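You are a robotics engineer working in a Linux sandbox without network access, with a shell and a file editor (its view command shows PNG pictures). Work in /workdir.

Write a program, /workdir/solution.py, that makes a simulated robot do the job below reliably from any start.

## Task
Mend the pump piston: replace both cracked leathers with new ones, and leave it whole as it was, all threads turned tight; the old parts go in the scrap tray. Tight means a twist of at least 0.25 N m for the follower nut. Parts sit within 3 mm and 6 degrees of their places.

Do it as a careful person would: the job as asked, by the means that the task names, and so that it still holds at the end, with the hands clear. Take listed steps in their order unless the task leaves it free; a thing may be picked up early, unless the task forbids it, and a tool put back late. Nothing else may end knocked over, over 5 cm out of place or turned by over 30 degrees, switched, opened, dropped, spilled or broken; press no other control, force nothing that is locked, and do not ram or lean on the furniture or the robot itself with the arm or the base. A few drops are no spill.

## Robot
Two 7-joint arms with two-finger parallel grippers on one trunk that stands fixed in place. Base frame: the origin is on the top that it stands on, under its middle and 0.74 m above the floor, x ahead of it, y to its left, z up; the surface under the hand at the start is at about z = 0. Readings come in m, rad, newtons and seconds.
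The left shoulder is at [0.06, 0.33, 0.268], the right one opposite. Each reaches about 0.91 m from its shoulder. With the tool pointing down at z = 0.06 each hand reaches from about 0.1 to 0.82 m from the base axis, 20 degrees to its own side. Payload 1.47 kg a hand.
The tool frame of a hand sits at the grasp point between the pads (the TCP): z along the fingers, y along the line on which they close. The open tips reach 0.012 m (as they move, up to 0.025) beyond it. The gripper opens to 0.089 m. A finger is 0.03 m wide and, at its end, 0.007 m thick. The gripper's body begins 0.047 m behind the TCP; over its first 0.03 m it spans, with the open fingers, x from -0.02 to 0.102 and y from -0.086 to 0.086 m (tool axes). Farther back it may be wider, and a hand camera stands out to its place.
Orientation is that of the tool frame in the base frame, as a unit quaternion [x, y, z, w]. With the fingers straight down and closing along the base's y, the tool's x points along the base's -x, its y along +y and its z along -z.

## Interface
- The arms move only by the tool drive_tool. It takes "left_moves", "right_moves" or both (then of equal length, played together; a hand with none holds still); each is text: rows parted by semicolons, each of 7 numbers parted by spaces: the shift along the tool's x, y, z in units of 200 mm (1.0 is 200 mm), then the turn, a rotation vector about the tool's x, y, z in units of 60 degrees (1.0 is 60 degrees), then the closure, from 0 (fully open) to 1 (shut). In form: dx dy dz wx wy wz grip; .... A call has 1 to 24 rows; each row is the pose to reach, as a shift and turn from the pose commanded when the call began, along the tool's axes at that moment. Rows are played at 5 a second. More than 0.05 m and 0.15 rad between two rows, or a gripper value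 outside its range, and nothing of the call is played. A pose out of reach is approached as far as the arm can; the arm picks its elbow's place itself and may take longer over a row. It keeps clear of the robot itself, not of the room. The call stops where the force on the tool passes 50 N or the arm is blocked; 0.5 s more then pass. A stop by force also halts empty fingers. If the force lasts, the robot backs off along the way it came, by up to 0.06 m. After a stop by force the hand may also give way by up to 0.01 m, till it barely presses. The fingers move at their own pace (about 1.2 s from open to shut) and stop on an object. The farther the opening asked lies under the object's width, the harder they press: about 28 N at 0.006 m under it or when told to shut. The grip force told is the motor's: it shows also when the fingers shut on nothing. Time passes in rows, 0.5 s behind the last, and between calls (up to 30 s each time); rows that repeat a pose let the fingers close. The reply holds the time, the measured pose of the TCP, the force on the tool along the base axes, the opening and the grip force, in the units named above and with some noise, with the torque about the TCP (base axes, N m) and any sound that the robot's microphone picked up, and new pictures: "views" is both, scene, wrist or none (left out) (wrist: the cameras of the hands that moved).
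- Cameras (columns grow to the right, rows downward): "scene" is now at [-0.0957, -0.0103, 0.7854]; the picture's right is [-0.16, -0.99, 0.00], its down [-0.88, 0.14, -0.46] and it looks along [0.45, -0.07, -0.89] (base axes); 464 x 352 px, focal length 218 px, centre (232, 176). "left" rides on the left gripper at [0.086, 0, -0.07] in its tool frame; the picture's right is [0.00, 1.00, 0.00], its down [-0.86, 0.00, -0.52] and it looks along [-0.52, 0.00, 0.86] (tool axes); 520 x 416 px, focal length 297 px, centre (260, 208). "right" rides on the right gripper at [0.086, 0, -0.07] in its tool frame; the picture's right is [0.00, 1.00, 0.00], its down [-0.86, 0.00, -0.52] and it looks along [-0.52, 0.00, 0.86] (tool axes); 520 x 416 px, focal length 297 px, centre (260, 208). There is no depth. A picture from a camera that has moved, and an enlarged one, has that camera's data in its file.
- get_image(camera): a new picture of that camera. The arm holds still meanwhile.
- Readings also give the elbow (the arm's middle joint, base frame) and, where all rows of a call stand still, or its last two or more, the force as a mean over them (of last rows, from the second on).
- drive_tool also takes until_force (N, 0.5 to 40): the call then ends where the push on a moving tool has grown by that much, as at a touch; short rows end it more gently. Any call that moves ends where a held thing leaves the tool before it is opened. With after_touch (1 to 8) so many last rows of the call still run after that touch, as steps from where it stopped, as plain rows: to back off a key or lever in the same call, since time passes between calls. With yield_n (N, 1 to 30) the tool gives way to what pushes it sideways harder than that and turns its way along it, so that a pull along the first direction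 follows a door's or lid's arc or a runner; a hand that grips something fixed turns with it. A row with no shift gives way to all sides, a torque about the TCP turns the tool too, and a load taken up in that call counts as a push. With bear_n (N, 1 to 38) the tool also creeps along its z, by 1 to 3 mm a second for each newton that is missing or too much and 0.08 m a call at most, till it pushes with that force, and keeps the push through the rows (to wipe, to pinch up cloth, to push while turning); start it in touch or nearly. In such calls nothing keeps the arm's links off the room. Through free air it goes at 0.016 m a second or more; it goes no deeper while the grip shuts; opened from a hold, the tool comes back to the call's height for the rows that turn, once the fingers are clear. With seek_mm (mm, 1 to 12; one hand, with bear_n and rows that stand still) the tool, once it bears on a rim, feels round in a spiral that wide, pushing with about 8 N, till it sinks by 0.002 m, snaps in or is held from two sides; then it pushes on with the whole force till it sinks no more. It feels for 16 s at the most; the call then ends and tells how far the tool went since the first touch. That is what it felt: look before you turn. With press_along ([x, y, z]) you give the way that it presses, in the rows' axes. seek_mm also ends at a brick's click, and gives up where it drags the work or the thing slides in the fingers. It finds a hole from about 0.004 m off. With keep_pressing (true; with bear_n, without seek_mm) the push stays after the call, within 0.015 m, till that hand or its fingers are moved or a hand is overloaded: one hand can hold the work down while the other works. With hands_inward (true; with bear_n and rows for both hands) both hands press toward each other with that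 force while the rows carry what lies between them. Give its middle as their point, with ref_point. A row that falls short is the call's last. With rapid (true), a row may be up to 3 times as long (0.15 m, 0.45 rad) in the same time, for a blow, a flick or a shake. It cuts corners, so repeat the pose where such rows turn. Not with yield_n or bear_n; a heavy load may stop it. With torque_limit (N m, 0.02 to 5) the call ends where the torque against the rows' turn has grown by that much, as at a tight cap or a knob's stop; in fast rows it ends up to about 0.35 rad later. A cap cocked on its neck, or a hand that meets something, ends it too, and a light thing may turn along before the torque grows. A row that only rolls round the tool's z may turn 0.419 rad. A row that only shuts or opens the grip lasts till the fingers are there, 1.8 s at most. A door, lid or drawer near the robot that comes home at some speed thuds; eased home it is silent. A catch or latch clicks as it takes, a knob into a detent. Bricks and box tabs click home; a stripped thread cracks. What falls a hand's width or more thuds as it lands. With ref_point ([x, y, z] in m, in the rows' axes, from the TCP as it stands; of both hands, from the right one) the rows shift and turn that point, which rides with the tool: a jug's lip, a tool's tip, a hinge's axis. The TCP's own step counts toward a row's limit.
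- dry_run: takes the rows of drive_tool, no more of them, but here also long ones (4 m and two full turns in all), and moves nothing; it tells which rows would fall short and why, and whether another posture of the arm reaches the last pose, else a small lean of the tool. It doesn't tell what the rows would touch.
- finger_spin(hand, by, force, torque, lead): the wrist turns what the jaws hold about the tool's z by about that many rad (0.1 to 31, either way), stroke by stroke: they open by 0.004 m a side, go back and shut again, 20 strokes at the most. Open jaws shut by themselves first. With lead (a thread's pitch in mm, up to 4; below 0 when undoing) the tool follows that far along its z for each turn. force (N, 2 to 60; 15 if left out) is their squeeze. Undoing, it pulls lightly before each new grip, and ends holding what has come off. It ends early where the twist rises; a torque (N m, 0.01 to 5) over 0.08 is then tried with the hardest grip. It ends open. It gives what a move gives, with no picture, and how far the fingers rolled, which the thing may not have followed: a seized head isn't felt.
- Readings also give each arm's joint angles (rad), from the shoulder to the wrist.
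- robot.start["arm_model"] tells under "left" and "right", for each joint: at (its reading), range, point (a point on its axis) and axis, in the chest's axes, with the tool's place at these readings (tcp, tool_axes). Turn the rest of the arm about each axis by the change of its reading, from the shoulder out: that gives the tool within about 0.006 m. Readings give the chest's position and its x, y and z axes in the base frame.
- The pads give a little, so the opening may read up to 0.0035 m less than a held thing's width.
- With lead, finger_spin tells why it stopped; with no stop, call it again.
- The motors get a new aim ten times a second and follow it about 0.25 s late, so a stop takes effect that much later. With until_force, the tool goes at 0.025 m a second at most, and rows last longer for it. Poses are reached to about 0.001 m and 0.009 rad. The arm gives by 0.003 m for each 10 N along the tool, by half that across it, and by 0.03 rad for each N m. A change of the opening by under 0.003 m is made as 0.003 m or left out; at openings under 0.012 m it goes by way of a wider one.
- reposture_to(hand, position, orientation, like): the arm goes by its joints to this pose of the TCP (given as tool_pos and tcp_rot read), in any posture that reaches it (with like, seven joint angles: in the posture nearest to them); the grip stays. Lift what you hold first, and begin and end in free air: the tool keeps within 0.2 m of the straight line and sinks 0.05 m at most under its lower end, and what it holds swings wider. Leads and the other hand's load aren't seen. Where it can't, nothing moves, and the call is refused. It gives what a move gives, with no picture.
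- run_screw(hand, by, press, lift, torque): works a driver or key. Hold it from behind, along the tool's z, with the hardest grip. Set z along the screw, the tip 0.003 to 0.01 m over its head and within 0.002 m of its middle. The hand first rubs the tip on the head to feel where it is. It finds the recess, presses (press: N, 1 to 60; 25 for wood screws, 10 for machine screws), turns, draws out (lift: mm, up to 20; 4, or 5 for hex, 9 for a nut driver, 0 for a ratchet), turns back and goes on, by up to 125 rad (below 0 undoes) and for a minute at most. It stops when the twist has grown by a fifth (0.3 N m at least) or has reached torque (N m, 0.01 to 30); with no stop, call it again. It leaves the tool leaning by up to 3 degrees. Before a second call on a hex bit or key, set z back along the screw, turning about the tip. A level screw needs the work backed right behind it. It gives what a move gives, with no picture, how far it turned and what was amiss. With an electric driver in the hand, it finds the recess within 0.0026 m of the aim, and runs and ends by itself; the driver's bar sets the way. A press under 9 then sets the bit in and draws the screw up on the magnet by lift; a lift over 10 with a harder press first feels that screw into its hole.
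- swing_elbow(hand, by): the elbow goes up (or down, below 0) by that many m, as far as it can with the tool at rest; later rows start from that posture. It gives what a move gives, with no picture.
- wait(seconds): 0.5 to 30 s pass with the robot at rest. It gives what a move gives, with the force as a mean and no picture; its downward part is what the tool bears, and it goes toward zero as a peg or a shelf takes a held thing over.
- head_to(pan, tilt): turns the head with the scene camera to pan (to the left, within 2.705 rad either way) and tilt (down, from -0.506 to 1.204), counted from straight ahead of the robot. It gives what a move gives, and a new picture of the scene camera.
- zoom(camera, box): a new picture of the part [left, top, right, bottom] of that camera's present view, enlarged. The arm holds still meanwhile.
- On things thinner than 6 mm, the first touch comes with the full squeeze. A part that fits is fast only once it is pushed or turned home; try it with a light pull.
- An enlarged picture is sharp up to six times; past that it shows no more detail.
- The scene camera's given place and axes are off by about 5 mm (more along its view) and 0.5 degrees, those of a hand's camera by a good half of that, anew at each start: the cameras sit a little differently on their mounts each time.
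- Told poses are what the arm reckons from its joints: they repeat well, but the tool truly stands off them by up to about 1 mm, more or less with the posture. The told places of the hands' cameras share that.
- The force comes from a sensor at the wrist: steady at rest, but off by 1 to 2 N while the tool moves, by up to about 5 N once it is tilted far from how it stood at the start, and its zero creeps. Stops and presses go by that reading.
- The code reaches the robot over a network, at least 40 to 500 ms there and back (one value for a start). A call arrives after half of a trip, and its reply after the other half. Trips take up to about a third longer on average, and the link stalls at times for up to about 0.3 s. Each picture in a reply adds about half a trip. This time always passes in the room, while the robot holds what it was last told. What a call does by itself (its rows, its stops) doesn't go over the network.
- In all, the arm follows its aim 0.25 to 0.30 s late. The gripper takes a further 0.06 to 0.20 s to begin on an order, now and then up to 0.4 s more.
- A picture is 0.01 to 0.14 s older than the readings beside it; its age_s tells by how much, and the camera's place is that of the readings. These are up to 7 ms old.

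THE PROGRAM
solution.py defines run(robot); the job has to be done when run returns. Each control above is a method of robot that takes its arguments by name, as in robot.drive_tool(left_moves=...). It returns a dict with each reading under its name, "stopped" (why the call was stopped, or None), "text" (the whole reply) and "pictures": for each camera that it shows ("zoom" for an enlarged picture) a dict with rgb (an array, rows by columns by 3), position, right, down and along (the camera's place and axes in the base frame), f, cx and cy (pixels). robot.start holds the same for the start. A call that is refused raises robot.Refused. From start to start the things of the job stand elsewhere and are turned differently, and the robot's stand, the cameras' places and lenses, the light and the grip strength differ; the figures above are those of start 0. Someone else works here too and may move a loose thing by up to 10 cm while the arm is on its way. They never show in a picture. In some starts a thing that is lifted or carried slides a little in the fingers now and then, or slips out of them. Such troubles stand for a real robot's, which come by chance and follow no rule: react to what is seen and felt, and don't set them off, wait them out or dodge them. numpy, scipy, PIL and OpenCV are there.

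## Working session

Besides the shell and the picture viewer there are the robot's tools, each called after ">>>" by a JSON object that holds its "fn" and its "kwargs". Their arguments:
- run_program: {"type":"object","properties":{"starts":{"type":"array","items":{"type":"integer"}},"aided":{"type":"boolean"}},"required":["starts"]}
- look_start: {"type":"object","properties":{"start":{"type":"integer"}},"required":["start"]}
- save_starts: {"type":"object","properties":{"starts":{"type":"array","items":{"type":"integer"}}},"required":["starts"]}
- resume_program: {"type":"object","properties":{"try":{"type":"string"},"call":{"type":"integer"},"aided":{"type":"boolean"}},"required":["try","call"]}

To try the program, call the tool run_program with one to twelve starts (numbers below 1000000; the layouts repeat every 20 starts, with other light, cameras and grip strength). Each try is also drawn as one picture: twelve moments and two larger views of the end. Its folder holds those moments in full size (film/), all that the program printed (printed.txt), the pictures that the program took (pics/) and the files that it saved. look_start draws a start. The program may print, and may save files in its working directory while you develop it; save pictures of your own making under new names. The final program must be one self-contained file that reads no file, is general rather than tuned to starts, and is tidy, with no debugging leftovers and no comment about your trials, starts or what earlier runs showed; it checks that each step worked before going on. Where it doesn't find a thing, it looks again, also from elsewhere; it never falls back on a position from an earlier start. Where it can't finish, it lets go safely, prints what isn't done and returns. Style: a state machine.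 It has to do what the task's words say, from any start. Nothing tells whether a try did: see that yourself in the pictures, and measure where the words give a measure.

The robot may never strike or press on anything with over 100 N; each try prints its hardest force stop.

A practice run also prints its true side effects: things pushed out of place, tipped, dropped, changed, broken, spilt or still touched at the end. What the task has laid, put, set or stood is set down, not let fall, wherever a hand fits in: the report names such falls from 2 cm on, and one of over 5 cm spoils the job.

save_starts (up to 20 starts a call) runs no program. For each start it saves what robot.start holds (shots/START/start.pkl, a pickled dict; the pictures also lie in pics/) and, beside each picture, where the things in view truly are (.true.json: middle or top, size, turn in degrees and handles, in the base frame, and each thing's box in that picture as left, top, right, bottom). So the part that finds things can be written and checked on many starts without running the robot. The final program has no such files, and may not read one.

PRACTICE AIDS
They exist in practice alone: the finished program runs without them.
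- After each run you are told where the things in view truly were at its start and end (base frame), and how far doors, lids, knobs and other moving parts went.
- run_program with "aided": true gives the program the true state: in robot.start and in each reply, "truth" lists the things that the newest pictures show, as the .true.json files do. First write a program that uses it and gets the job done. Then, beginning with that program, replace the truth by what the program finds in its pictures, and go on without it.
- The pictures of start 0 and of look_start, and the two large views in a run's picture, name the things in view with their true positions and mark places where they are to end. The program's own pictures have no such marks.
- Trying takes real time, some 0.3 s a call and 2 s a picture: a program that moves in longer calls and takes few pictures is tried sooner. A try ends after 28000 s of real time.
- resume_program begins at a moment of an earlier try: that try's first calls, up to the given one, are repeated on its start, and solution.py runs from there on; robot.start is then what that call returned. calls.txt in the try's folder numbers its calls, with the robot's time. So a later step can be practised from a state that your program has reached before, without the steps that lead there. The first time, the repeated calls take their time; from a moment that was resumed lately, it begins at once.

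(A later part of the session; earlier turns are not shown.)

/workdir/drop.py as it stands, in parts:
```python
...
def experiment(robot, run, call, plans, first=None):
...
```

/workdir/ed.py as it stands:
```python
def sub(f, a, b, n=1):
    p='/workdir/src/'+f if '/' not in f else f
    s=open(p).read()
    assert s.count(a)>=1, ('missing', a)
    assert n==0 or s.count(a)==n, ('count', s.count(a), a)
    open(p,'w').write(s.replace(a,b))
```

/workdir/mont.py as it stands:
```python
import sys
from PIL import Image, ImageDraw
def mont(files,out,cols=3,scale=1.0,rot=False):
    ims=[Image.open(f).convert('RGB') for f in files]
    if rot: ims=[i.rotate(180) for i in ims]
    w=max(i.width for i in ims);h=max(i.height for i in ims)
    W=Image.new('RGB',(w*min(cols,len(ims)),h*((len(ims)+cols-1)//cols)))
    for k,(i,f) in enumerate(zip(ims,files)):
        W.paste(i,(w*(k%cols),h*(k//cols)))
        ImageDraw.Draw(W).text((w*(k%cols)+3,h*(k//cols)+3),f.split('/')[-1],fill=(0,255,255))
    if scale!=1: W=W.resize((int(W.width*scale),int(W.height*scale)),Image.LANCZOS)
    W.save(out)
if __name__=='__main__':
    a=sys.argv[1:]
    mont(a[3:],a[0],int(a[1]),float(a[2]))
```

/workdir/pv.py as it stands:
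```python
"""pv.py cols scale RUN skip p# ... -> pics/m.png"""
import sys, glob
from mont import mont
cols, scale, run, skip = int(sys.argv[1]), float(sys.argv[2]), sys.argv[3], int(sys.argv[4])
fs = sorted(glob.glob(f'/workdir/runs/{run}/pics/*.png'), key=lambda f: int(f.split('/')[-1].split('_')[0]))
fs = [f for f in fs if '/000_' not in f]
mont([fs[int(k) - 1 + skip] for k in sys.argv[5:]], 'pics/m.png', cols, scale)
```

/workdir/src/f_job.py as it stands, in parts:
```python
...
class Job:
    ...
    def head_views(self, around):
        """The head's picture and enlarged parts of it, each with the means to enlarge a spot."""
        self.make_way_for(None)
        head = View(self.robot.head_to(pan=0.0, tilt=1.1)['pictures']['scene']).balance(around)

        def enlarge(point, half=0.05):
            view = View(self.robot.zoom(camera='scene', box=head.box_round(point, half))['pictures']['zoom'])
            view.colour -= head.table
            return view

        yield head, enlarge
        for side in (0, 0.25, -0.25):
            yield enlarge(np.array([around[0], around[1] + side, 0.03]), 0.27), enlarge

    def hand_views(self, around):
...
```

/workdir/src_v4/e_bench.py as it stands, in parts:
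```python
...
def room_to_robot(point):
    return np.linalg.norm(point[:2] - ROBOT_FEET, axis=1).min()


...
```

>>> {"fn": "run_program", "kwargs": {"starts": [123,128,130,134,135,136,137,138,139,140,141,142]}}

```text
start 123: the program ran to its end; ended at 624 s after 264 calls; force stops 0; side effects: none; picture: runs/053_start123/film.png
truly, at the start (base frame, m): new leather middle [0.191, 0.091, 0.008], turned -48.0 degrees; new leather middle [0.277, 0.014, 0.008], turned 145.0 degrees; follower nut middle [0.276, -0.092, 0.143], turned -45.0 degrees; cracked leather middle [0.276, -0.092, 0.096], turned -45.0 degrees; cracked leather middle [0.276, -0.092, 0.127], turned -45.0 degrees; scrap tray top [0.46, -0.262, 0.004], turned -48.0 degrees; leaflet middle [0.501, 0.043, 0.133], turned -40.0 degrees; scrap tray middle [0.46, -0.262, 0.014], turned -48.0 degrees
truly, at the end (base frame, m): spacer ring middle [0.276, -0.092, 0.117], turned -44.0 degrees; new leather middle [0.275, -0.092, 0.127], turned -50.0 degrees; new leather middle [0.276, -0.092, 0.096], turned 144.0 degrees; follower nut middle [0.276, -0.092, 0.143], turned 56.0 degrees; cracked leather middle [0.485, -0.287, 0.012], turned -28.0 degrees; cracked leather middle [0.434, -0.234, 0.012], turned -28.0 degrees; scrap tray top [0.46, -0.262, 0.004], turned -48.0 degrees
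The piston is mended and the nut is tight.

start 128: the program ran to its end; ended at 585 s after 268 calls; force stops 0; side effects: none; picture: runs/053_start128/film.png
truly, at the start (base frame, m): new leather middle [0.322, -0.042, 0.008], turned -12.0 degrees; new leather middle [0.338, 0.138, 0.008], turned 86.0 degrees; follower nut middle [0.23, -0.06, 0.143], turned -90.0 degrees; cracked leather middle [0.23, -0.06, 0.096], turned -90.0 degrees; cracked leather middle [0.23, -0.06, 0.127], turned -90.0 degrees; scrap tray top [0.24, -0.31, 0.004], turned -93.0 degrees; leaflet middle [0.511, 0.006, 0.133], turned -85.0 degrees; scrap tray middle [0.24, -0.31, 0.014], turned -93.0 degrees
truly, at the end (base frame, m): new leather middle [0.23, -0.06, 0.127], turned 32.0 degrees; new leather middle [0.23, -0.06, 0.096], turned 25.0 degrees; follower nut middle [0.23, -0.06, 0.143], turned 12.0 degrees; cracked leather middle [0.239, -0.341, 0.012], turned -88.0 degrees; cracked leather middle [0.24, -0.276, 0.012], turned -88.0 degrees; scrap tray top [0.24, -0.31, 0.004], turned -93.0 degrees
The piston is mended and the nut is tight.

start 130: the program ran to its end; ended at 795 s after 341 calls; force stops 0; side effects: none; picture: runs/053_start130/film.png
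truly, at the start (base frame, m): new leather middle [0.289, 0.272, 0.008], turned -67.0 degrees; new leather middle [0.342, 0.006, 0.008], turned -139.0 degrees; follower nut middle [0.23, -0.06, 0.143], turned -90.0 degrees; cracked leather middle [0.23, -0.06, 0.096], turned -90.0 degrees; cracked leather middle [0.23, -0.06, 0.127], turned -90.0 degrees; scrap tray top [0.24, -0.31, 0.004], turned -93.0 degrees; leaflet middle [0.528, -0.131, 0.133], turned -97.0 degrees; scrap tray middle [0.24, -0.31, 0.014], turned -93.0 degrees
truly, at the end (base frame, m): spacer ring middle [0.23, -0.059, 0.117], turned -88.0 degrees; new leather middle [0.23, -0.059, 0.096], turned -60.0 degrees; new leather middle [0.23, -0.06, 0.127], turned -126.0 degrees; follower nut middle [0.23, -0.06, 0.143], turned 9.0 degrees; cracked leather middle [0.238, -0.344, 0.012], turned -83.0 degrees; cracked leather middle [0.243, -0.273, 0.012], turned -88.0 degrees; scrap tray top [0.24, -0.31, 0.004], turned -93.0 degrees
thread_on: stopped in row 7 (right hand): the held thing left the tool
fetch: the follower nut has moved
fetch: stopped in row 4 (right hand): the held thing left the tool
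The piston is mended and the nut is tight.

start 134: the program ran to its end; ended at 592 s after 270 calls; force stops 0; side effects: none; picture: runs/053_start134/film.png
truly, at the start (base frame, m): new leather middle [0.11, -0.002, 0.008], turned -5.0 degrees; new leather middle [0.266, 0.233, 0.008], turned 69.0 degrees; follower nut middle [0.28, -0.11, 0.143], turned -90.0 degrees; cracked leather middle [0.28, -0.11, 0.096], turned -90.0 degrees; cracked leather middle [0.28, -0.11, 0.127], turned -90.0 degrees; scrap tray top [0.29, -0.36, 0.004], turned -93.0 degrees; scrap tray middle [0.29, -0.36, 0.014], turned -93.0 degrees; leaflet middle [0.554, -0.045, 0.133], turned -95.0 degrees
truly, at the end (base frame, m): spacer ring middle [0.28, -0.11, 0.117], turned -90.0 degrees; new leather middle [0.28, -0.11, 0.127], turned 24.0 degrees; new leather middle [0.279, -0.11, 0.096], turned 67.0 degrees; follower nut middle [0.28, -0.11, 0.143], turned -129.0 degrees; cracked leather middle [0.288, -0.392, 0.012], turned -88.0 degrees; cracked leather middle [0.292, -0.32, 0.012], turned -88.0 degrees; scrap tray top [0.29, -0.36, 0.004], turned -93.0 degrees
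The piston is mended and the nut is tight.

start 135: the program ran to its end; ended at 658 s after 389 calls; force stops 0; side effects: none; picture: runs/053_start135/film.png
truly, at the start (base frame, m): new leather middle [0.207, 0.112, 0.008], turned -54.0 degrees; new leather middle [0.107, 0.134, 0.008], turned -77.0 degrees; follower nut middle [0.23, -0.06, 0.143], turned -90.0 degrees; cracked leather middle [0.23, -0.06, 0.096], turned -90.0 degrees; cracked leather middle [0.23, -0.06, 0.127], turned -90.0 degrees; scrap tray top [0.24, -0.31, 0.004], turned -93.0 degrees; leaflet middle [0.491, -0.163, 0.133], turned -109.0 degrees; scrap tray middle [0.24, -0.31, 0.014], turned -93.0 degrees
truly, at the end (base frame, m): spacer ring middle [0.23, -0.059, 0.117], turned -85.0 degrees; new leather middle [0.23, -0.06, 0.096], turned -56.0 degrees; new leather middle [0.23, -0.059, 0.127], turned -47.0 degrees; follower nut middle [0.23, -0.06, 0.143], turned 12.0 degrees; cracked leather middle [0.237, -0.345, 0.012], turned -81.0 degrees; cracked leather middle [0.242, -0.273, 0.012], turned -89.0 degrees; scrap tray top [0.24, -0.31, 0.004], turned -93.0 degrees
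fetch: the upper new leather has moved
The piston is mended and the nut is tight.

start 136: the program ran to its end; ended at 619 s after 314 calls; force stops 0; side effects: none; picture: runs/053_start136/film.png
truly, at the start (base frame, m): new leather middle [0.104, 0.02, 0.008], turned -72.0 degrees; new leather middle [0.348, 0.127, 0.008], turned 141.0 degrees; follower nut middle [0.23, -0.06, 0.143], turned -90.0 degrees; cracked leather middle [0.23, -0.06, 0.096], turned -90.0 degrees; cracked leather middle [0.23, -0.06, 0.127], turned -90.0 degrees; scrap tray top [0.24, -0.31, 0.004], turned -93.0 degrees; leaflet middle [0.519, -0.011, 0.133], turned -87.0 degrees; scrap tray middle [0.24, -0.31, 0.014], turned -93.0 degrees
truly, at the end (base frame, m): spacer ring middle [0.23, -0.059, 0.117], turned -89.0 degrees; new leather middle [0.23, -0.06, 0.127], turned -58.0 degrees; new leather middle [0.23, -0.059, 0.096], turned 77.0 degrees; follower nut middle [0.23, -0.06, 0.143], turned -168.0 degrees; cracked leather middle [0.241, -0.341, 0.012], turned -88.0 degrees; cracked leather middle [0.243, -0.267, 0.012], turned -88.0 degrees; scrap tray top [0.24, -0.31, 0.004], turned -93.0 degrees
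pull_off: stopped in row 9 (right hand): the held thing left the tool
thread_on: stopped in row 4 (right hand): the held thing left the tool
The piston is mended and the nut is tight.

start 137: the program ran to its end; ended at 1353 s after 755 calls; force stops 0; side effects: none; picture: runs/053_start137/film.png
truly, at the start (base frame, m): new leather middle [0.072, 0.189, 0.008], turned 151.0 degrees; new leather middle [0.27, 0.202, 0.008], turned 142.0 degrees; follower nut middle [0.18, 0.09, 0.143], turned -90.0 degrees; cracked leather middle [0.18, 0.09, 0.096], turned -90.0 degrees; cracked leather middle [0.18, 0.09, 0.127], turned -90.0 degrees; scrap tray top [0.19, -0.16, 0.004], turned -93.0 degrees; leaflet middle [0.506, -0.041, 0.133], turned -85.0 degrees
truly, at the end (base frame, m): spacer ring middle [0.315, -0.043, 0.014], turned -88.0 degrees; new leather middle [-0.101, 0.081, 0.008], turned -79.0 degrees; new leather middle [0.27, 0.202, 0.008], turned 142.0 degrees; follower nut middle [0.306, 0.056, 0.008], turned 13.0 degrees; cracked leather middle [0.192, -0.193, 0.012], turned -80.0 degrees; cracked leather middle [0.194, -0.121, 0.012], turned -88.0 degrees; scrap tray top [0.19, -0.16, 0.004], turned -93.0 degrees
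thread_on: stopped in row 7 (right hand): the held thing left the tool
search: the lower new leather is not found
search: the lower new leather is not found
search: the lower new leather is not found
search: the lower new leather is not found
search: the lower new leather is not found
search: the lower new leather is not found
search: the lower new leather is not found
search: the lower new leather is not found
Not done: the lower new leather is not on the piston; the spacer is not on the piston; the upper new leather is not on the piston; the follower nut is not on the piston; the nut is not turned tight.

start 138: the program ran to its end; ended at 588 s after 261 calls; force stops 0; side effects: none; picture: runs/053_start138/film.png
truly, at the start (base frame, m): new leather middle [0.107, 0.033, 0.008], turned -26.0 degrees; new leather middle [0.312, 0.0, 0.008], turned -159.0 degrees; follower nut middle [0.28, -0.21, 0.143], turned -90.0 degrees; cracked leather middle [0.28, -0.21, 0.096], turned -90.0 degrees; cracked leather middle [0.28, -0.21, 0.127], turned -90.0 degrees; leaflet middle [0.472, -0.266, 0.133], turned -89.0 degrees; scrap tray middle [0.29, -0.46, 0.014], turned -93.0 degrees
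truly, at the end (base frame, m): spacer ring middle [0.28, -0.211, 0.117], turned -90.0 degrees; new leather middle [0.279, -0.21, 0.127], turned -38.0 degrees; new leather middle [0.28, -0.211, 0.096], turned -162.0 degrees; follower nut middle [0.28, -0.21, 0.143], turned -125.0 degrees; cracked leather middle [0.287, -0.493, 0.012], turned -88.0 degrees; cracked leather middle [0.288, -0.417, 0.012], turned -88.0 degrees; scrap tray top [0.29, -0.46, 0.004], turned -93.0 degrees
The piston is mended and the nut is tight.

start 139: the program ran to its end; ended at 666 s after 295 calls; force stops 0; side effects: none; picture: runs/053_start139/film.png
truly, at the start (base frame, m): spacer ring middle [0.28, -0.11, 0.117], turned -90.0 degrees; new leather middle [0.377, -0.017, 0.008], turned -101.0 degrees; new leather middle [0.365, 0.218, 0.008], turned 167.0 degrees; follower nut middle [0.28, -0.11, 0.143], turned -90.0 degrees; cracked leather middle [0.28, -0.11, 0.096], turned -90.0 degrees; cracked leather middle [0.28, -0.11, 0.127], turned -90.0 degrees; scrap tray top [0.29, -0.36, 0.004], turned -93.0 degrees; leaflet middle [0.54, -0.019, 0.133], turned -87.0 degrees; scrap tray middle [0.29, -0.36, 0.014], turned -93.0 degrees
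truly, at the end (base frame, m): spacer ring middle [0.28, -0.11, 0.117], turned -90.0 degrees; new leather middle [0.28, -0.11, 0.096], turned -74.0 degrees; new leather middle [0.28, -0.111, 0.127], turned 165.0 degrees; follower nut middle [0.28, -0.11, 0.143], turned -124.0 degrees; cracked leather middle [0.29, -0.394, 0.012], turned -81.0 degrees; cracked leather middle [0.294, -0.322, 0.012], turned -88.0 degrees; scrap tray top [0.29, -0.36, 0.004], turned -93.0 degrees
fetch: stopped in row 5 (right hand): the held thing left the tool
The piston is mended and the nut is tight.

start 140: the program ran to its end; ended at 578 s after 260 calls; force stops 0; side effects: none; picture: runs/053_start140/film.png
truly, at the start (base frame, m): new leather middle [0.211, 0.091, 0.008], turned -125.0 degrees; new leather middle [0.143, 0.022, 0.008], turned 151.0 degrees; follower nut middle [0.276, -0.092, 0.143], turned -45.0 degrees; cracked leather middle [0.276, -0.092, 0.096], turned -45.0 degrees; cracked leather middle [0.276, -0.092, 0.127], turned -45.0 degrees; scrap tray top [0.46, -0.262, 0.004], turned -48.0 degrees; scrap tray middle [0.46, -0.262, 0.014], turned -48.0 degrees; leaflet middle [0.501, 0.016, 0.133], turned -47.0 degrees
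truly, at the end (base frame, m): spacer ring middle [0.276, -0.091, 0.117], turned -45.0 degrees; new leather middle [0.276, -0.091, 0.127], turned -111.0 degrees; new leather middle [0.276, -0.092, 0.096], turned 147.0 degrees; follower nut middle [0.276, -0.092, 0.143], turned -144.0 degrees; cracked leather middle [0.484, -0.286, 0.012], turned -28.0 degrees; cracked leather middle [0.436, -0.232, 0.012], turned -29.0 degrees; scrap tray top [0.46, -0.262, 0.004], turned -48.0 degrees
The piston is mended and the nut is tight.

start 141: the program ran to its end; ended at 596 s after 283 calls; force stops 0; side effects: none; picture: runs/053_start141/film.png
truly, at the start (base frame, m): spacer ring middle [0.28, -0.11, 0.117], turned -90.0 degrees; new leather middle [0.317, 0.162, 0.008], turned 152.0 degrees; new leather middle [0.336, -0.004, 0.008], turned 84.0 degrees; follower nut middle [0.28, -0.11, 0.143], turned -90.0 degrees; cracked leather middle [0.28, -0.11, 0.096], turned -90.0 degrees; cracked leather middle [0.28, -0.11, 0.127], turned -90.0 degrees; scrap tray top [0.29, -0.36, 0.004], turned -93.0 degrees; leaflet middle [0.532, -0.033, 0.133], turned -99.0 degrees; scrap tray middle [0.29, -0.36, 0.014], turned -93.0 degrees
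truly, at the end (base frame, m): spacer ring middle [0.28, -0.11, 0.117], turned -90.0 degrees; new leather middle [0.28, -0.111, 0.127], turned 150.0 degrees; new leather middle [0.28, -0.111, 0.096], turned 11.0 degrees; follower nut middle [0.28, -0.11, 0.143], turned -129.0 degrees; cracked leather middle [0.288, -0.394, 0.012], turned -88.0 degrees; cracked leather middle [0.292, -0.322, 0.012], turned -88.0 degrees; scrap tray top [0.29, -0.36, 0.004], turned -93.0 degrees
fetch: the lower new leather is not where it was
The piston is mended and the nut is tight.

start 142: the program ran to its end; ended at 607 s after 294 calls; force stops 0; side effects: none; picture: runs/053_start142/film.png
truly, at the start (base frame, m): spacer ring middle [0.28, -0.11, 0.117], turned -90.0 degrees; new leather middle [0.21, 0.155, 0.008], turned -79.0 degrees; new leather middle [0.334, 0.134, 0.008], turned 43.0 degrees; follower nut middle [0.28, -0.11, 0.143], turned -90.0 degrees; cracked leather middle [0.28, -0.11, 0.096], turned -90.0 degrees; cracked leather middle [0.28, -0.11, 0.127], turned -90.0 degrees; scrap tray top [0.29, -0.36, 0.004], turned -93.0 degrees; scrap tray middle [0.29, -0.36, 0.014], turned -93.0 degrees; leaflet middle [0.523, 0.014, 0.133], turned -87.0 degrees
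truly, at the end (base frame, m): spacer ring middle [0.28, -0.109, 0.117], turned -84.0 degrees; new leather middle [0.28, -0.11, 0.096], turned -81.0 degrees; new leather middle [0.28, -0.11, 0.127], turned 41.0 degrees; follower nut middle [0.28, -0.11, 0.143], turned -126.0 degrees; cracked leather middle [0.288, -0.392, 0.012], turned -88.0 degrees; cracked leather middle [0.291, -0.32, 0.012], turned -88.0 degrees; scrap tray top [0.29, -0.36, 0.004], turned -93.0 degrees
thread_on: stopped in row 5 (right hand): the held thing left the tool
The piston is mended and the nut is tight.
```

```bash
cd /workdir && grep -n -A45 'STATE fetch lower' runs/053_start137/log.txt | cut -c1-230 | head -90; python3 an.py 053 | grep -v weak | grep -v 'is not found' | cut -c1-200
```

```text
65: 383.3 #145 p26 STATE fetch lower new leather [ 1.6 -1.4 -1.   3.1 -1.   1.4 -0. ]
66- 390.7 #148 p26    reposture right [ 0.6 -0.8  0.   2.2  0.   1.7 -0.9]
67- 390.7 #149 p26     dry: right hand would fall short: row 4, 5, 6, 7, 8, 9, 10, 11, 12 (row 4: the arm would meet the other arm; short by 0.014 m and 0.0 rad; no clear posture
68- 390.7 #150 p26     dry: right hand would fall short: row 5, 6, 7, 8, 9, 10, 11, 12, 13 (row 5: the arm would meet the other arm; short by 0.025 m and 0.0 rad; no clear postur
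69- 390.7 #151 p26     dry: right hand would fall short: row 4, 5, 6, 7, 8, 9, 10, 11, 12 (row 4: the arm would meet the other arm; short by 0.014 m and 0.0 rad; no clear posture
70- 390.7 #152 p26     dry: right hand would fall short: row 5, 6, 7, 8, 9, 10, 11, 12, 13 (row 5: the arm would meet the other arm; short by 0.019 m and 0.0 rad; no clear postur
71- 390.7 #153 p26     dry: right hand would fall short: row 4, 5, 6, 7, 8, 9, 10, 11, 12 (row 4: the arm would meet the other arm; short by 0.023 m and 0.017 rad; no clear postu
72- 390.7 #154 p26     dry: right hand would fall short: row 5, 6, 7, 8, 9, 10, 11, 12, 13 (row 5: the arm would meet the other arm; short by 0.028 m and 0.0 rad; no clear postur
73- 390.7 #155 p26     dry: right hand would fall short: row 5, 6, 7, 8, 9, 10, 11, 12 (row 5: the arm would meet the other arm; short by 0.123 m and 0.0 rad; another posture of 
74- 390.7 #156 p26     dry: right hand would fall short: row 6, 7, 8, 9, 10, 11, 12, 13 (row 6: the arm would meet the other arm; short by 0.123 m and 0.0 rad; another posture of
75- 390.7 #157 p26     dry: right hand would fall short: row 4, 5, 6, 7, 8, 9, 10, 11, 12 (row 4: the arm would meet the other arm; short by 0.023 m and 0.035 rad; no clear postu
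76- 390.7 #158 p26     dry: right hand would fall short: row 5, 6, 7, 8, 9, 10, 11, 12, 13 (row 5: the arm would meet the other arm; short by 0.028 m and 0.0 rad; no clear postur
77- 390.7 #159 p26    plan right yaw -135 lean 0.0 via [[0.25, -0.194, 0.4], [0.07, 0.187, 0.22], [0.07, 0.187, 0.095]]
78- 400.1 #162 p27       fit s0.83 d [2.18 1.17 0.  ] col [-0.36  0.34  0.27]
79- 400.1 #162 p27    find_level lower new leather True [0.072 0.188 0.016]
80- 402.6 #164 p28       fit s0.80 d [-0.62  0.33  0.  ] col [-0.5   0.34  0.26]
81- 402.6 #164 p28    find_level lower new leather True [0.0714 0.1884 0.016 ]
82- 406.7 #166 p29       fit s0.78 d [-0.61  0.02  0.  ] col [-0.81  0.32  0.24]
83- 406.7 #166 p29    find_level lower new leather True [0.0707 0.1884 0.016 ]
84- 411.9 #170 p30       fit s0.87 d [ 0.33  0.31 -0.08] col [-0.83  0.31  0.21]
85- 411.9 #170 p30    measure_held [0.4136 0.0153 9.4735] tilt 0.2 base [0.0708 0.1881 0.0562] gap 0.0504 F [-0.1  0.  -0.5]
86- 411.9 #170 p30 STATE thread_on lower new leather [ 0.8  0.5  0.8  2.  -0.5  0.8  1.1]
87- 417.0 #173 p30     drive_tool heard: thud | stopped in row 7 (right hand): the held thing left the tool
88- 417.0 #173 p30   TROUBLE stopped in row 7 (right hand): the held thing left the tool ['thread_on', 'travel', 'follow', 'move']
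89- 417.0 #173 p30 STATE recover lower new leather [ 0.3 -0.1  1.   2.1  0.1  1.1 -0.2]
90- 420.6 #175 p30 STATE search lower new leather [ 0.3 -0.1  1.   2.1  0.1  1.1 -0.2]
91- 426.6 #178 p30    reposture right [ 1.1  0.   0.1  1.5  0.   1.6 -0.4]
92- 430.4 #182 p31       fit s0.31 d [ 0.57 -0.99 -4.7 ] col [-0.65  0.15  0.37]
93- 430.4 #182 p31    sight_on_piston False [0.1625 0.1058 0.016 ]
94- 430.4 #183 p32       tumbled s0.51 [0.1942 0.0679 0.1569] [-0.07 -0.74  0.67]  col [-0.85  0.    0.03] 2.7s
95- 430.4 #183 p32    find_tumbled False at [0.1797 0.0895 0.147 ] 
96- 447.7 #191 p33    reposture right [ 1.1 -0.7 -0.3  1.5 -0.3  2.3 -1.5]
97- 449.0 #194 p36       tumbled s1.22 [0.2685 0.1975 0.0206] [-0.01  0.    1.  ]  col [-0.49  0.41  0.4 ] 2.9s
98- 449.0 #194 p36    find_tumbled False at [0.2428 0.1948 0.014 ] 
99- 449.0 #196 p38       tumbled s1.22 [0.2688 0.1976 0.02  ] [-0.  0.  1.]  col [-0.5   0.41  0.4 ] 3.0s
100- 449.0 #196 p38    find_tumbled False at [0.2429 0.194  0.014 ] 
101- 449.0 #198 p40       tumbled s1.23 [0.2686 0.1975 0.0205] [-0.  0.  1.]  col [-0.5   0.41  0.4 ] 3.1s
102- 449.0 #198 p40    find_tumbled False at [0.2427 0.1944 0.014 ] 
103- 463.1 #200 p40    reposture right [ 0.1 -0.6  0.   1.6  0.   2.2 -1.5]
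104- 474.1 #206 p41    reposture right [-1.3 -0.7  1.9  1.   0.7  1.8 -0.6]
105- 489.9 #217 p43    reposture right [ 1.1 -0.7 -0.3  1.5 -0.3  2.3 -1.5]
106- 493.1 #219 p43    reposture left [ 0.1 -0.6  0.   1.6 -0.   2.2 -1.5]
107- 503.6 #226 p44    reposture left [ 1.1 -0.7 -0.3  1.5 -0.3  2.3 -1.5]
108- 506.9 #228 p44    reposture right [ 0.1 -0.6  0.   1.6  0.   2.2 -1.5]
109- 517.5 #235 p45    reposture right [ 1.1 -0.7 -0.3  1.5 -0.3  2.3 -1.5]
110- 520.8 #237 p45    reposture left [ 0.1 -0.6  0.   1.6  0.   2.2 -1.5]
053_start123 spins 4 y -0.02..0.17  real 330 s
053_start128 spins 4 y -0.07..0.06  real 345 s
053_start130 spins 5 y 0.09..0.18  real 429 s
     thread_on upper new leather: #216 p46 drive_tool heard: thud | stopped in row 7 (right hand): the held thing left the tool
     thread_on upper new leather: #216 p46 TROUBLE stopped in row 7 (right hand): the held thing left the tool ['thread_on', 'travel', 'follow', 'move']
     fetch follower nut: #267 p59 TROUBLE the follower nut has moved ['fetch']
     fetch follower nut: #280 p62 drive_tool stopped in row 4 (right hand): the held thing left the tool
     fetch follower nut: #280 p62 TROUBLE stopped in row 4 (right hand): the held thing left the tool ['fetch', 'move']
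053_start134 spins 4 y -0.11..0.06  real 340 s
053_start135 spins 5 y 0.04..0.16  real 426 s
     fetch upper new leather: #235 p45 TROUBLE the upper new leather has moved ['fetch']
     #306 p49 fetch upper new leather: held 0.3 0.1 13.1 t11.6
     #312 p51 lay_aside upper new leather: held 0.3 0.1 13.2 t11.8
053_start136 spins 4 y 0.14..0.23  real 351 s
     pull_off: #89 p16 drive_tool stopped in row 9 (right hand): the held thing left the tool
     pull_off: #89 p16 TROUBLE stopped in row 9 (right hand): the held thing left the tool ['pull_off', 'lift_off', 'move']
     thread_on lower new leather: #175 p29 drive_tool stopped in row 4 (right hand): the held thing left the tool
     thread_on lower new leather: #175 p29 TROUBLE stopped in row 4 (right hand): the held thing left the tool ['thread_on', 'travel', 'follow', 'move']
053_start137 spins 3 y -0.17..0.02  real 679 s
     #140 p25 scrap lower cracked leather: held -0.0 -0.0 6.4 t0.0
     thread_on lower new leather: #173 p30 drive_tool heard: thud | stopped in row 7 (right hand): the held thing left the tool
     thread_on lower new leather: #173 p30 TROUBLE stopped in row 7 (right hand): the held thing left the tool ['thread_on', 'travel', 'follow', 'move']
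053_start138 spins 4 y 0.61..0.86  real 322 s
     #68 p13 pull_off: held -1.5 0.7 9.7 t0.9
     #73 p15 scrap upper cracked leather: held -1.3 0.7 9.5 t0.8
     #94 p17 pull_off: held -0.2 0.8 3.2 t-0.1
     #99 p19 lay_aside spacer: held -0.1 0.7 3.1 t-0.1
     #116 p21 pull_off: held -1.5 0.7 9.5 t0.1
     #143 p28 fetch lower new leather: held 1.5 0.7 7.2 t-0.3
     #148 p29 thread_on lower new leather: held 1.5 0.8 7.3 t-0.2
     #155 p30 thread_on lower new leather: held 1.6 0.8 7.3 t-0.3
     #172 p35 fetch spacer: held 0.0 0.8 3.2 t-0.2
     #177 p36 thread_on spacer: held 0.1 0.8 3.2 t-0.1
     #181 p37 thread_on spacer: held -0.1 0.9 3.2 t-0.4
053_start139 spins 4 y -0.13..0.02  real 379 s
     thread_on lower new leather: #160 p31 drive_tool stopped in row 5 (right hand): TOUCH
     thread_on lower new leather: #161 p31 drive_tool the right tool went since the first touch: [-0.0004, -0.0014, -0.0014] | stopped in row 4 (right hand): it sank and bears again, o
     thread_on upper new leather: #223 p46 drive_tool stopped in row 5 (right hand): TOUCH
     fetch follower nut: #241 p51 drive_tool stopped in row 5 (right hand): the held thing left the tool
     fetch follower nut: #241 p51 TROUBLE stopped in row 5 (right hand): the held thing left the tool ['fetch', 'move']
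     #274 p60 thread_on follower nut: held 0.4 -0.1 13.8 t-0.3
053_start140 spins 5 y 0.03..0.16  real 330 s
     thread_on lower new leather: #157 p31 drive_tool stopped in row 6 (right hand): TOUCH
     thread_on lower new leather: #158 p31 drive_tool the right tool went since the first touch: [-0.0006, -0.0004, -0.0459] | stopped in row 4 (right hand): it sank and bears again, o
053_start141 spins 4 y -0.18..-0.12  real 355 s
     fetch lower new leather: #138 p31 TROUBLE the lower new leather is not where it was ['fetch', 'sight_loose']
     thread_on lower new leather: #171 p37 drive_tool stopped in row 5 (right hand): TOUCH
     thread_on upper new leather: #231 p52 drive_tool stopped in row 5 (right hand): TOUCH
     thread_on upper new leather: #232 p52 drive_tool the right tool went since the first touch: [-0.001, -0.0013, -0.015] | stopped in row 4 (right hand): it sank and bears again, or 
053_start142 spins 4 y 0.10..0.27  real 350 s
     thread_on spacer: #177 p37 drive_tool stopped in row 5 (right hand): the held thing left the tool
     thread_on spacer: #177 p37 TROUBLE stopped in row 5 (right hand): the held thing left the tool ['thread_on', 'travel', 'follow', 'move']
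```

View /workdir/runs/053_start137/film.png

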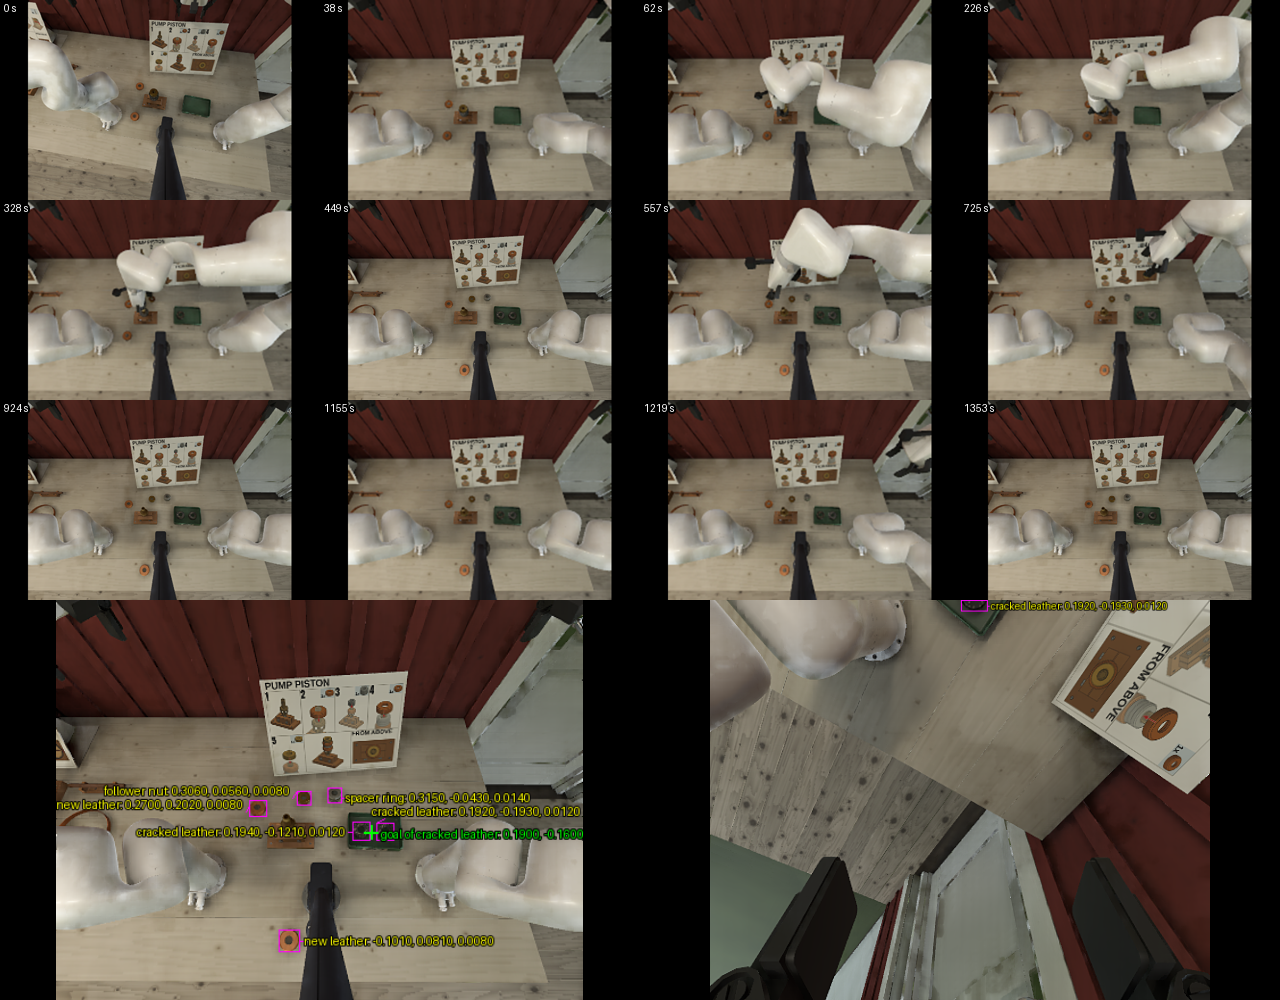

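```bash
cd /workdir && cat drop.py; cat x1.py; python3 pv.py 3 1 053_start137 0 33 34 35 37 39 41; cat dl.sh
```

```text
# ---- experiment: parts are let fall on purpose
def dropper(plans):
    """plans: {(state, part name): [(ref, dx, dy, z, lean), ...]}"""
    def hook(name):
        orig = getattr(Job, name)
        def state(job):
            part = job.bench.held
            todo = plans.get((name, part.name))
            if not todo: return orig(job)
            ref, dx, dy, z, lean = todo.pop(0)
            arm = job.holder
            place = getattr(job.bench, ref).to_base([dx, dy, z])
            log('DROP', part.name, ref, dx, dy, z, lean, place)
            route = next(filter(None, (job.route(arm, job.carrying(place, job.home_yaw + d, lean)) for d in (0, 0.8, -0.8, 1.6, -1.6))), None)
            if route is None:
                log('DROP out of reach'); return
            job.follow(arm, route)
            if lean > 1.1:
                arm.glide(arm.pose.raised(-0.06), 0.003, until_force=2)
                arm.open_to(0.07); arm.glide(Pose(arm.pose.to_base([0, 0, -0.07]), arm.pose.turn), 0.01)
            arm.open_to(0.075); arm.shut()
            raise Trouble('dropped on purpose %d %s' % (len(todo), part.name))
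        state.__name__ = name
        setattr(Job, name, state)
    for name in {n for n, _ in plans}: hook(name)
def experiment(robot, run, call, plans, first=None):
    job = load_state(robot, run, call)
    dropper(plans)
    def once():
        del job.survey
        return getattr(job, first)() if first else None
    job.survey = once
    global MOST_REPEATS
    MOST_REPEATS = 3
    try: job.run()
    except Exception: log(traceback.format_exc()); raise
    log('END')
def run(robot):
    d = Arm.drive
    def drive(s, poses, **o):
        r = d(s, poses, **o)
        log('   drive', len(poses), 'goal', poses[-1].position, 'miss', np.round((s.pose.position - poses[-1].position) * 1000, 1), 'ang %.3f' % (s.pose.turn.inv() * poses[-1].turn).magnitude(), np.round(s.joints, 2), s.force)
        return r
    Arm.drive = drive
    global MOST_STEPS
    MOST_STEPS = 3
    experiment(robot, '043_start118', 281, {})
#!/bin/bash
# log of a drop experiment
grep -E "STATE|TROUBLE|DROP|END|GAVE|Error|File|tumbled s|find_tumbled|measure_held|sight_on|plan |stopped|is_in" runs/$1/log.txt | sed -E 's/ via \[\[.*//; s/(STATE [a-z_ ]+)\[.*/\1/; s/ gap 0.*//; s/ col .*//; s/  +/ /g; s/^ *[0-9.]+ //' | uniq | cut -c1-150
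```

View /workdir/pics/m.png

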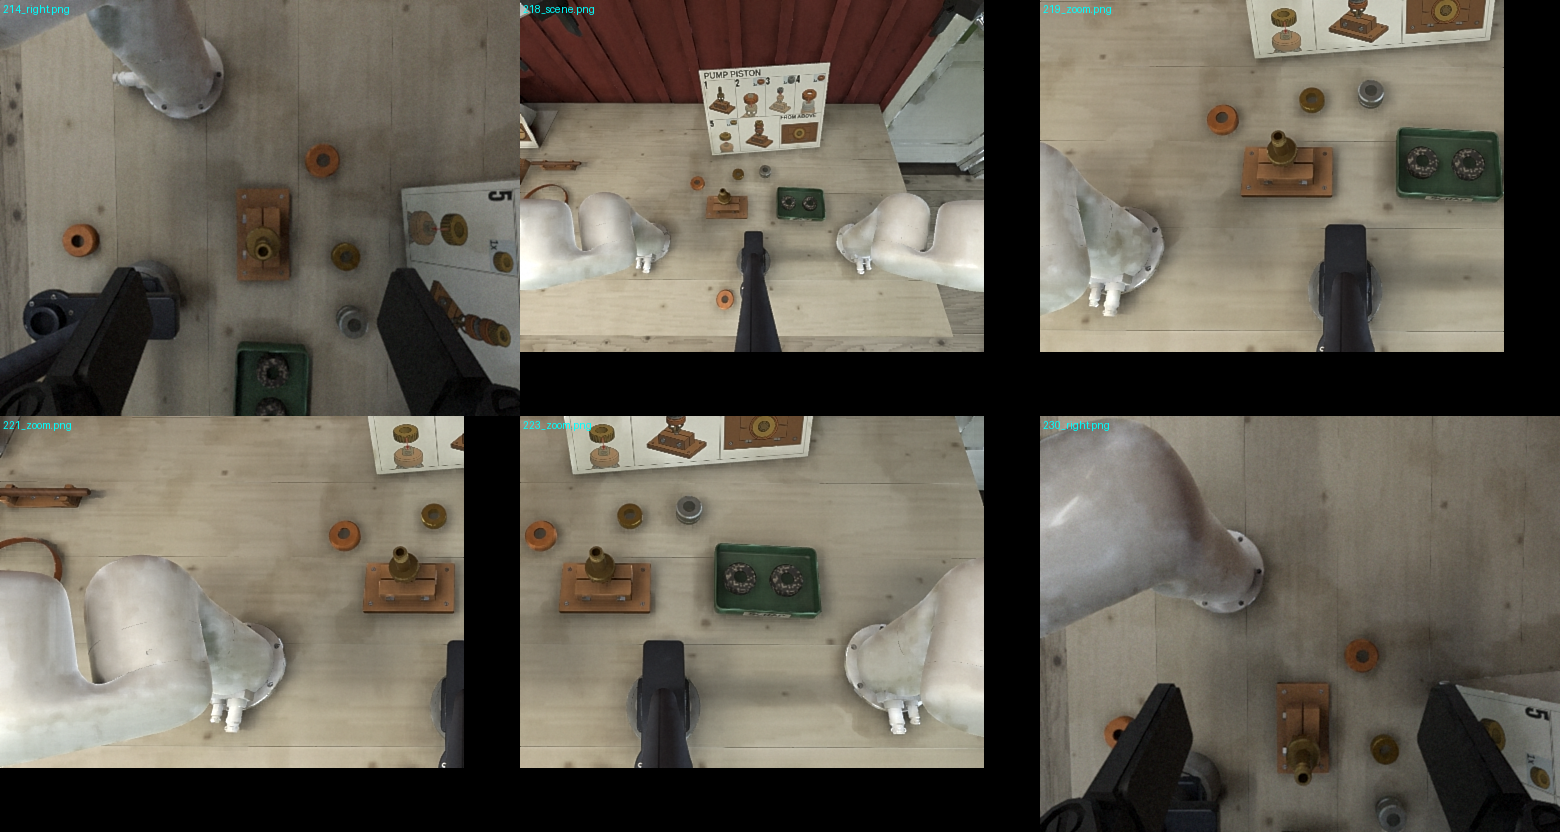

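```bash
cd /workdir && cat > e1.py <<'EOF'
from ed import sub
sub('e_bench.py', '''        return point[0] > 0 and room_to_robot(point) > 0.09 and np.linalg.norm(point[:2] - self.stud[:2]) < 0.5 \\
            and not behind
''', '''        return point[0] > -0.18 and room_to_robot(point) > 0.09 and np.linalg.norm(point[:2] - self.stud[:2]) < 0.5 \\
            and not behind
''')
sub('f_job.py', '''        for side in (0, 0.25, -0.25):
            yield enlarge(np.array([around[0], around[1] + side, 0.03]), 0.27), enlarge
''', '''        for ahead, side in ((0, 0), (0, 0.25), (0, -0.25), (-0.25, 0)):
            yield enlarge(np.array([around[0] + ahead, around[1] + side, 0.03]), 0.27), enlarge
''')
EOF
python3 e1.py; cat > x1.py <<'EOF'
def run(robot):
    global MOST_STEPS
    MOST_STEPS = 8
    experiment(robot, '053_start137', 175, {})
EOF
python3 build.py dev.py drop.py x1.py
```

```text
(no output)
```

>>> {"fn": "resume_program", "kwargs": {"try": "053_start137", "call": 175}}

```text
start 137: the program ran to its end; ended at 669 s after 252 calls; force stops 0; side effects: none; picture: runs/054_start137/film.png
truly, at the start (base frame, m): new leather middle [0.072, 0.189, 0.008], turned 151.0 degrees; new leather middle [0.27, 0.202, 0.008], turned 142.0 degrees; follower nut middle [0.18, 0.09, 0.143], turned -90.0 degrees; cracked leather middle [0.18, 0.09, 0.096], turned -90.0 degrees; cracked leather middle [0.18, 0.09, 0.127], turned -90.0 degrees; scrap tray top [0.19, -0.16, 0.004], turned -93.0 degrees; leaflet middle [0.506, -0.041, 0.133], turned -85.0 degrees
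truly, at the end (base frame, m): spacer ring middle [0.315, -0.043, 0.014], turned -88.0 degrees; new leather middle [0.335, 0.129, 0.008], turned -99.0 degrees; new leather middle [0.27, 0.202, 0.008], turned 142.0 degrees; follower nut middle [0.306, 0.056, 0.008], turned 13.0 degrees; cracked leather middle [0.192, -0.193, 0.012], turned -80.0 degrees; cracked leather middle [0.194, -0.121, 0.012], turned -88.0 degrees; scrap tray top [0.19, -0.16, 0.004], turned -93.0 degrees
Not done: the lower new leather is not on the piston; the spacer is not on the piston; the upper new leather is not on the piston; the follower nut is not on the piston; the nut is not turned tight.
```

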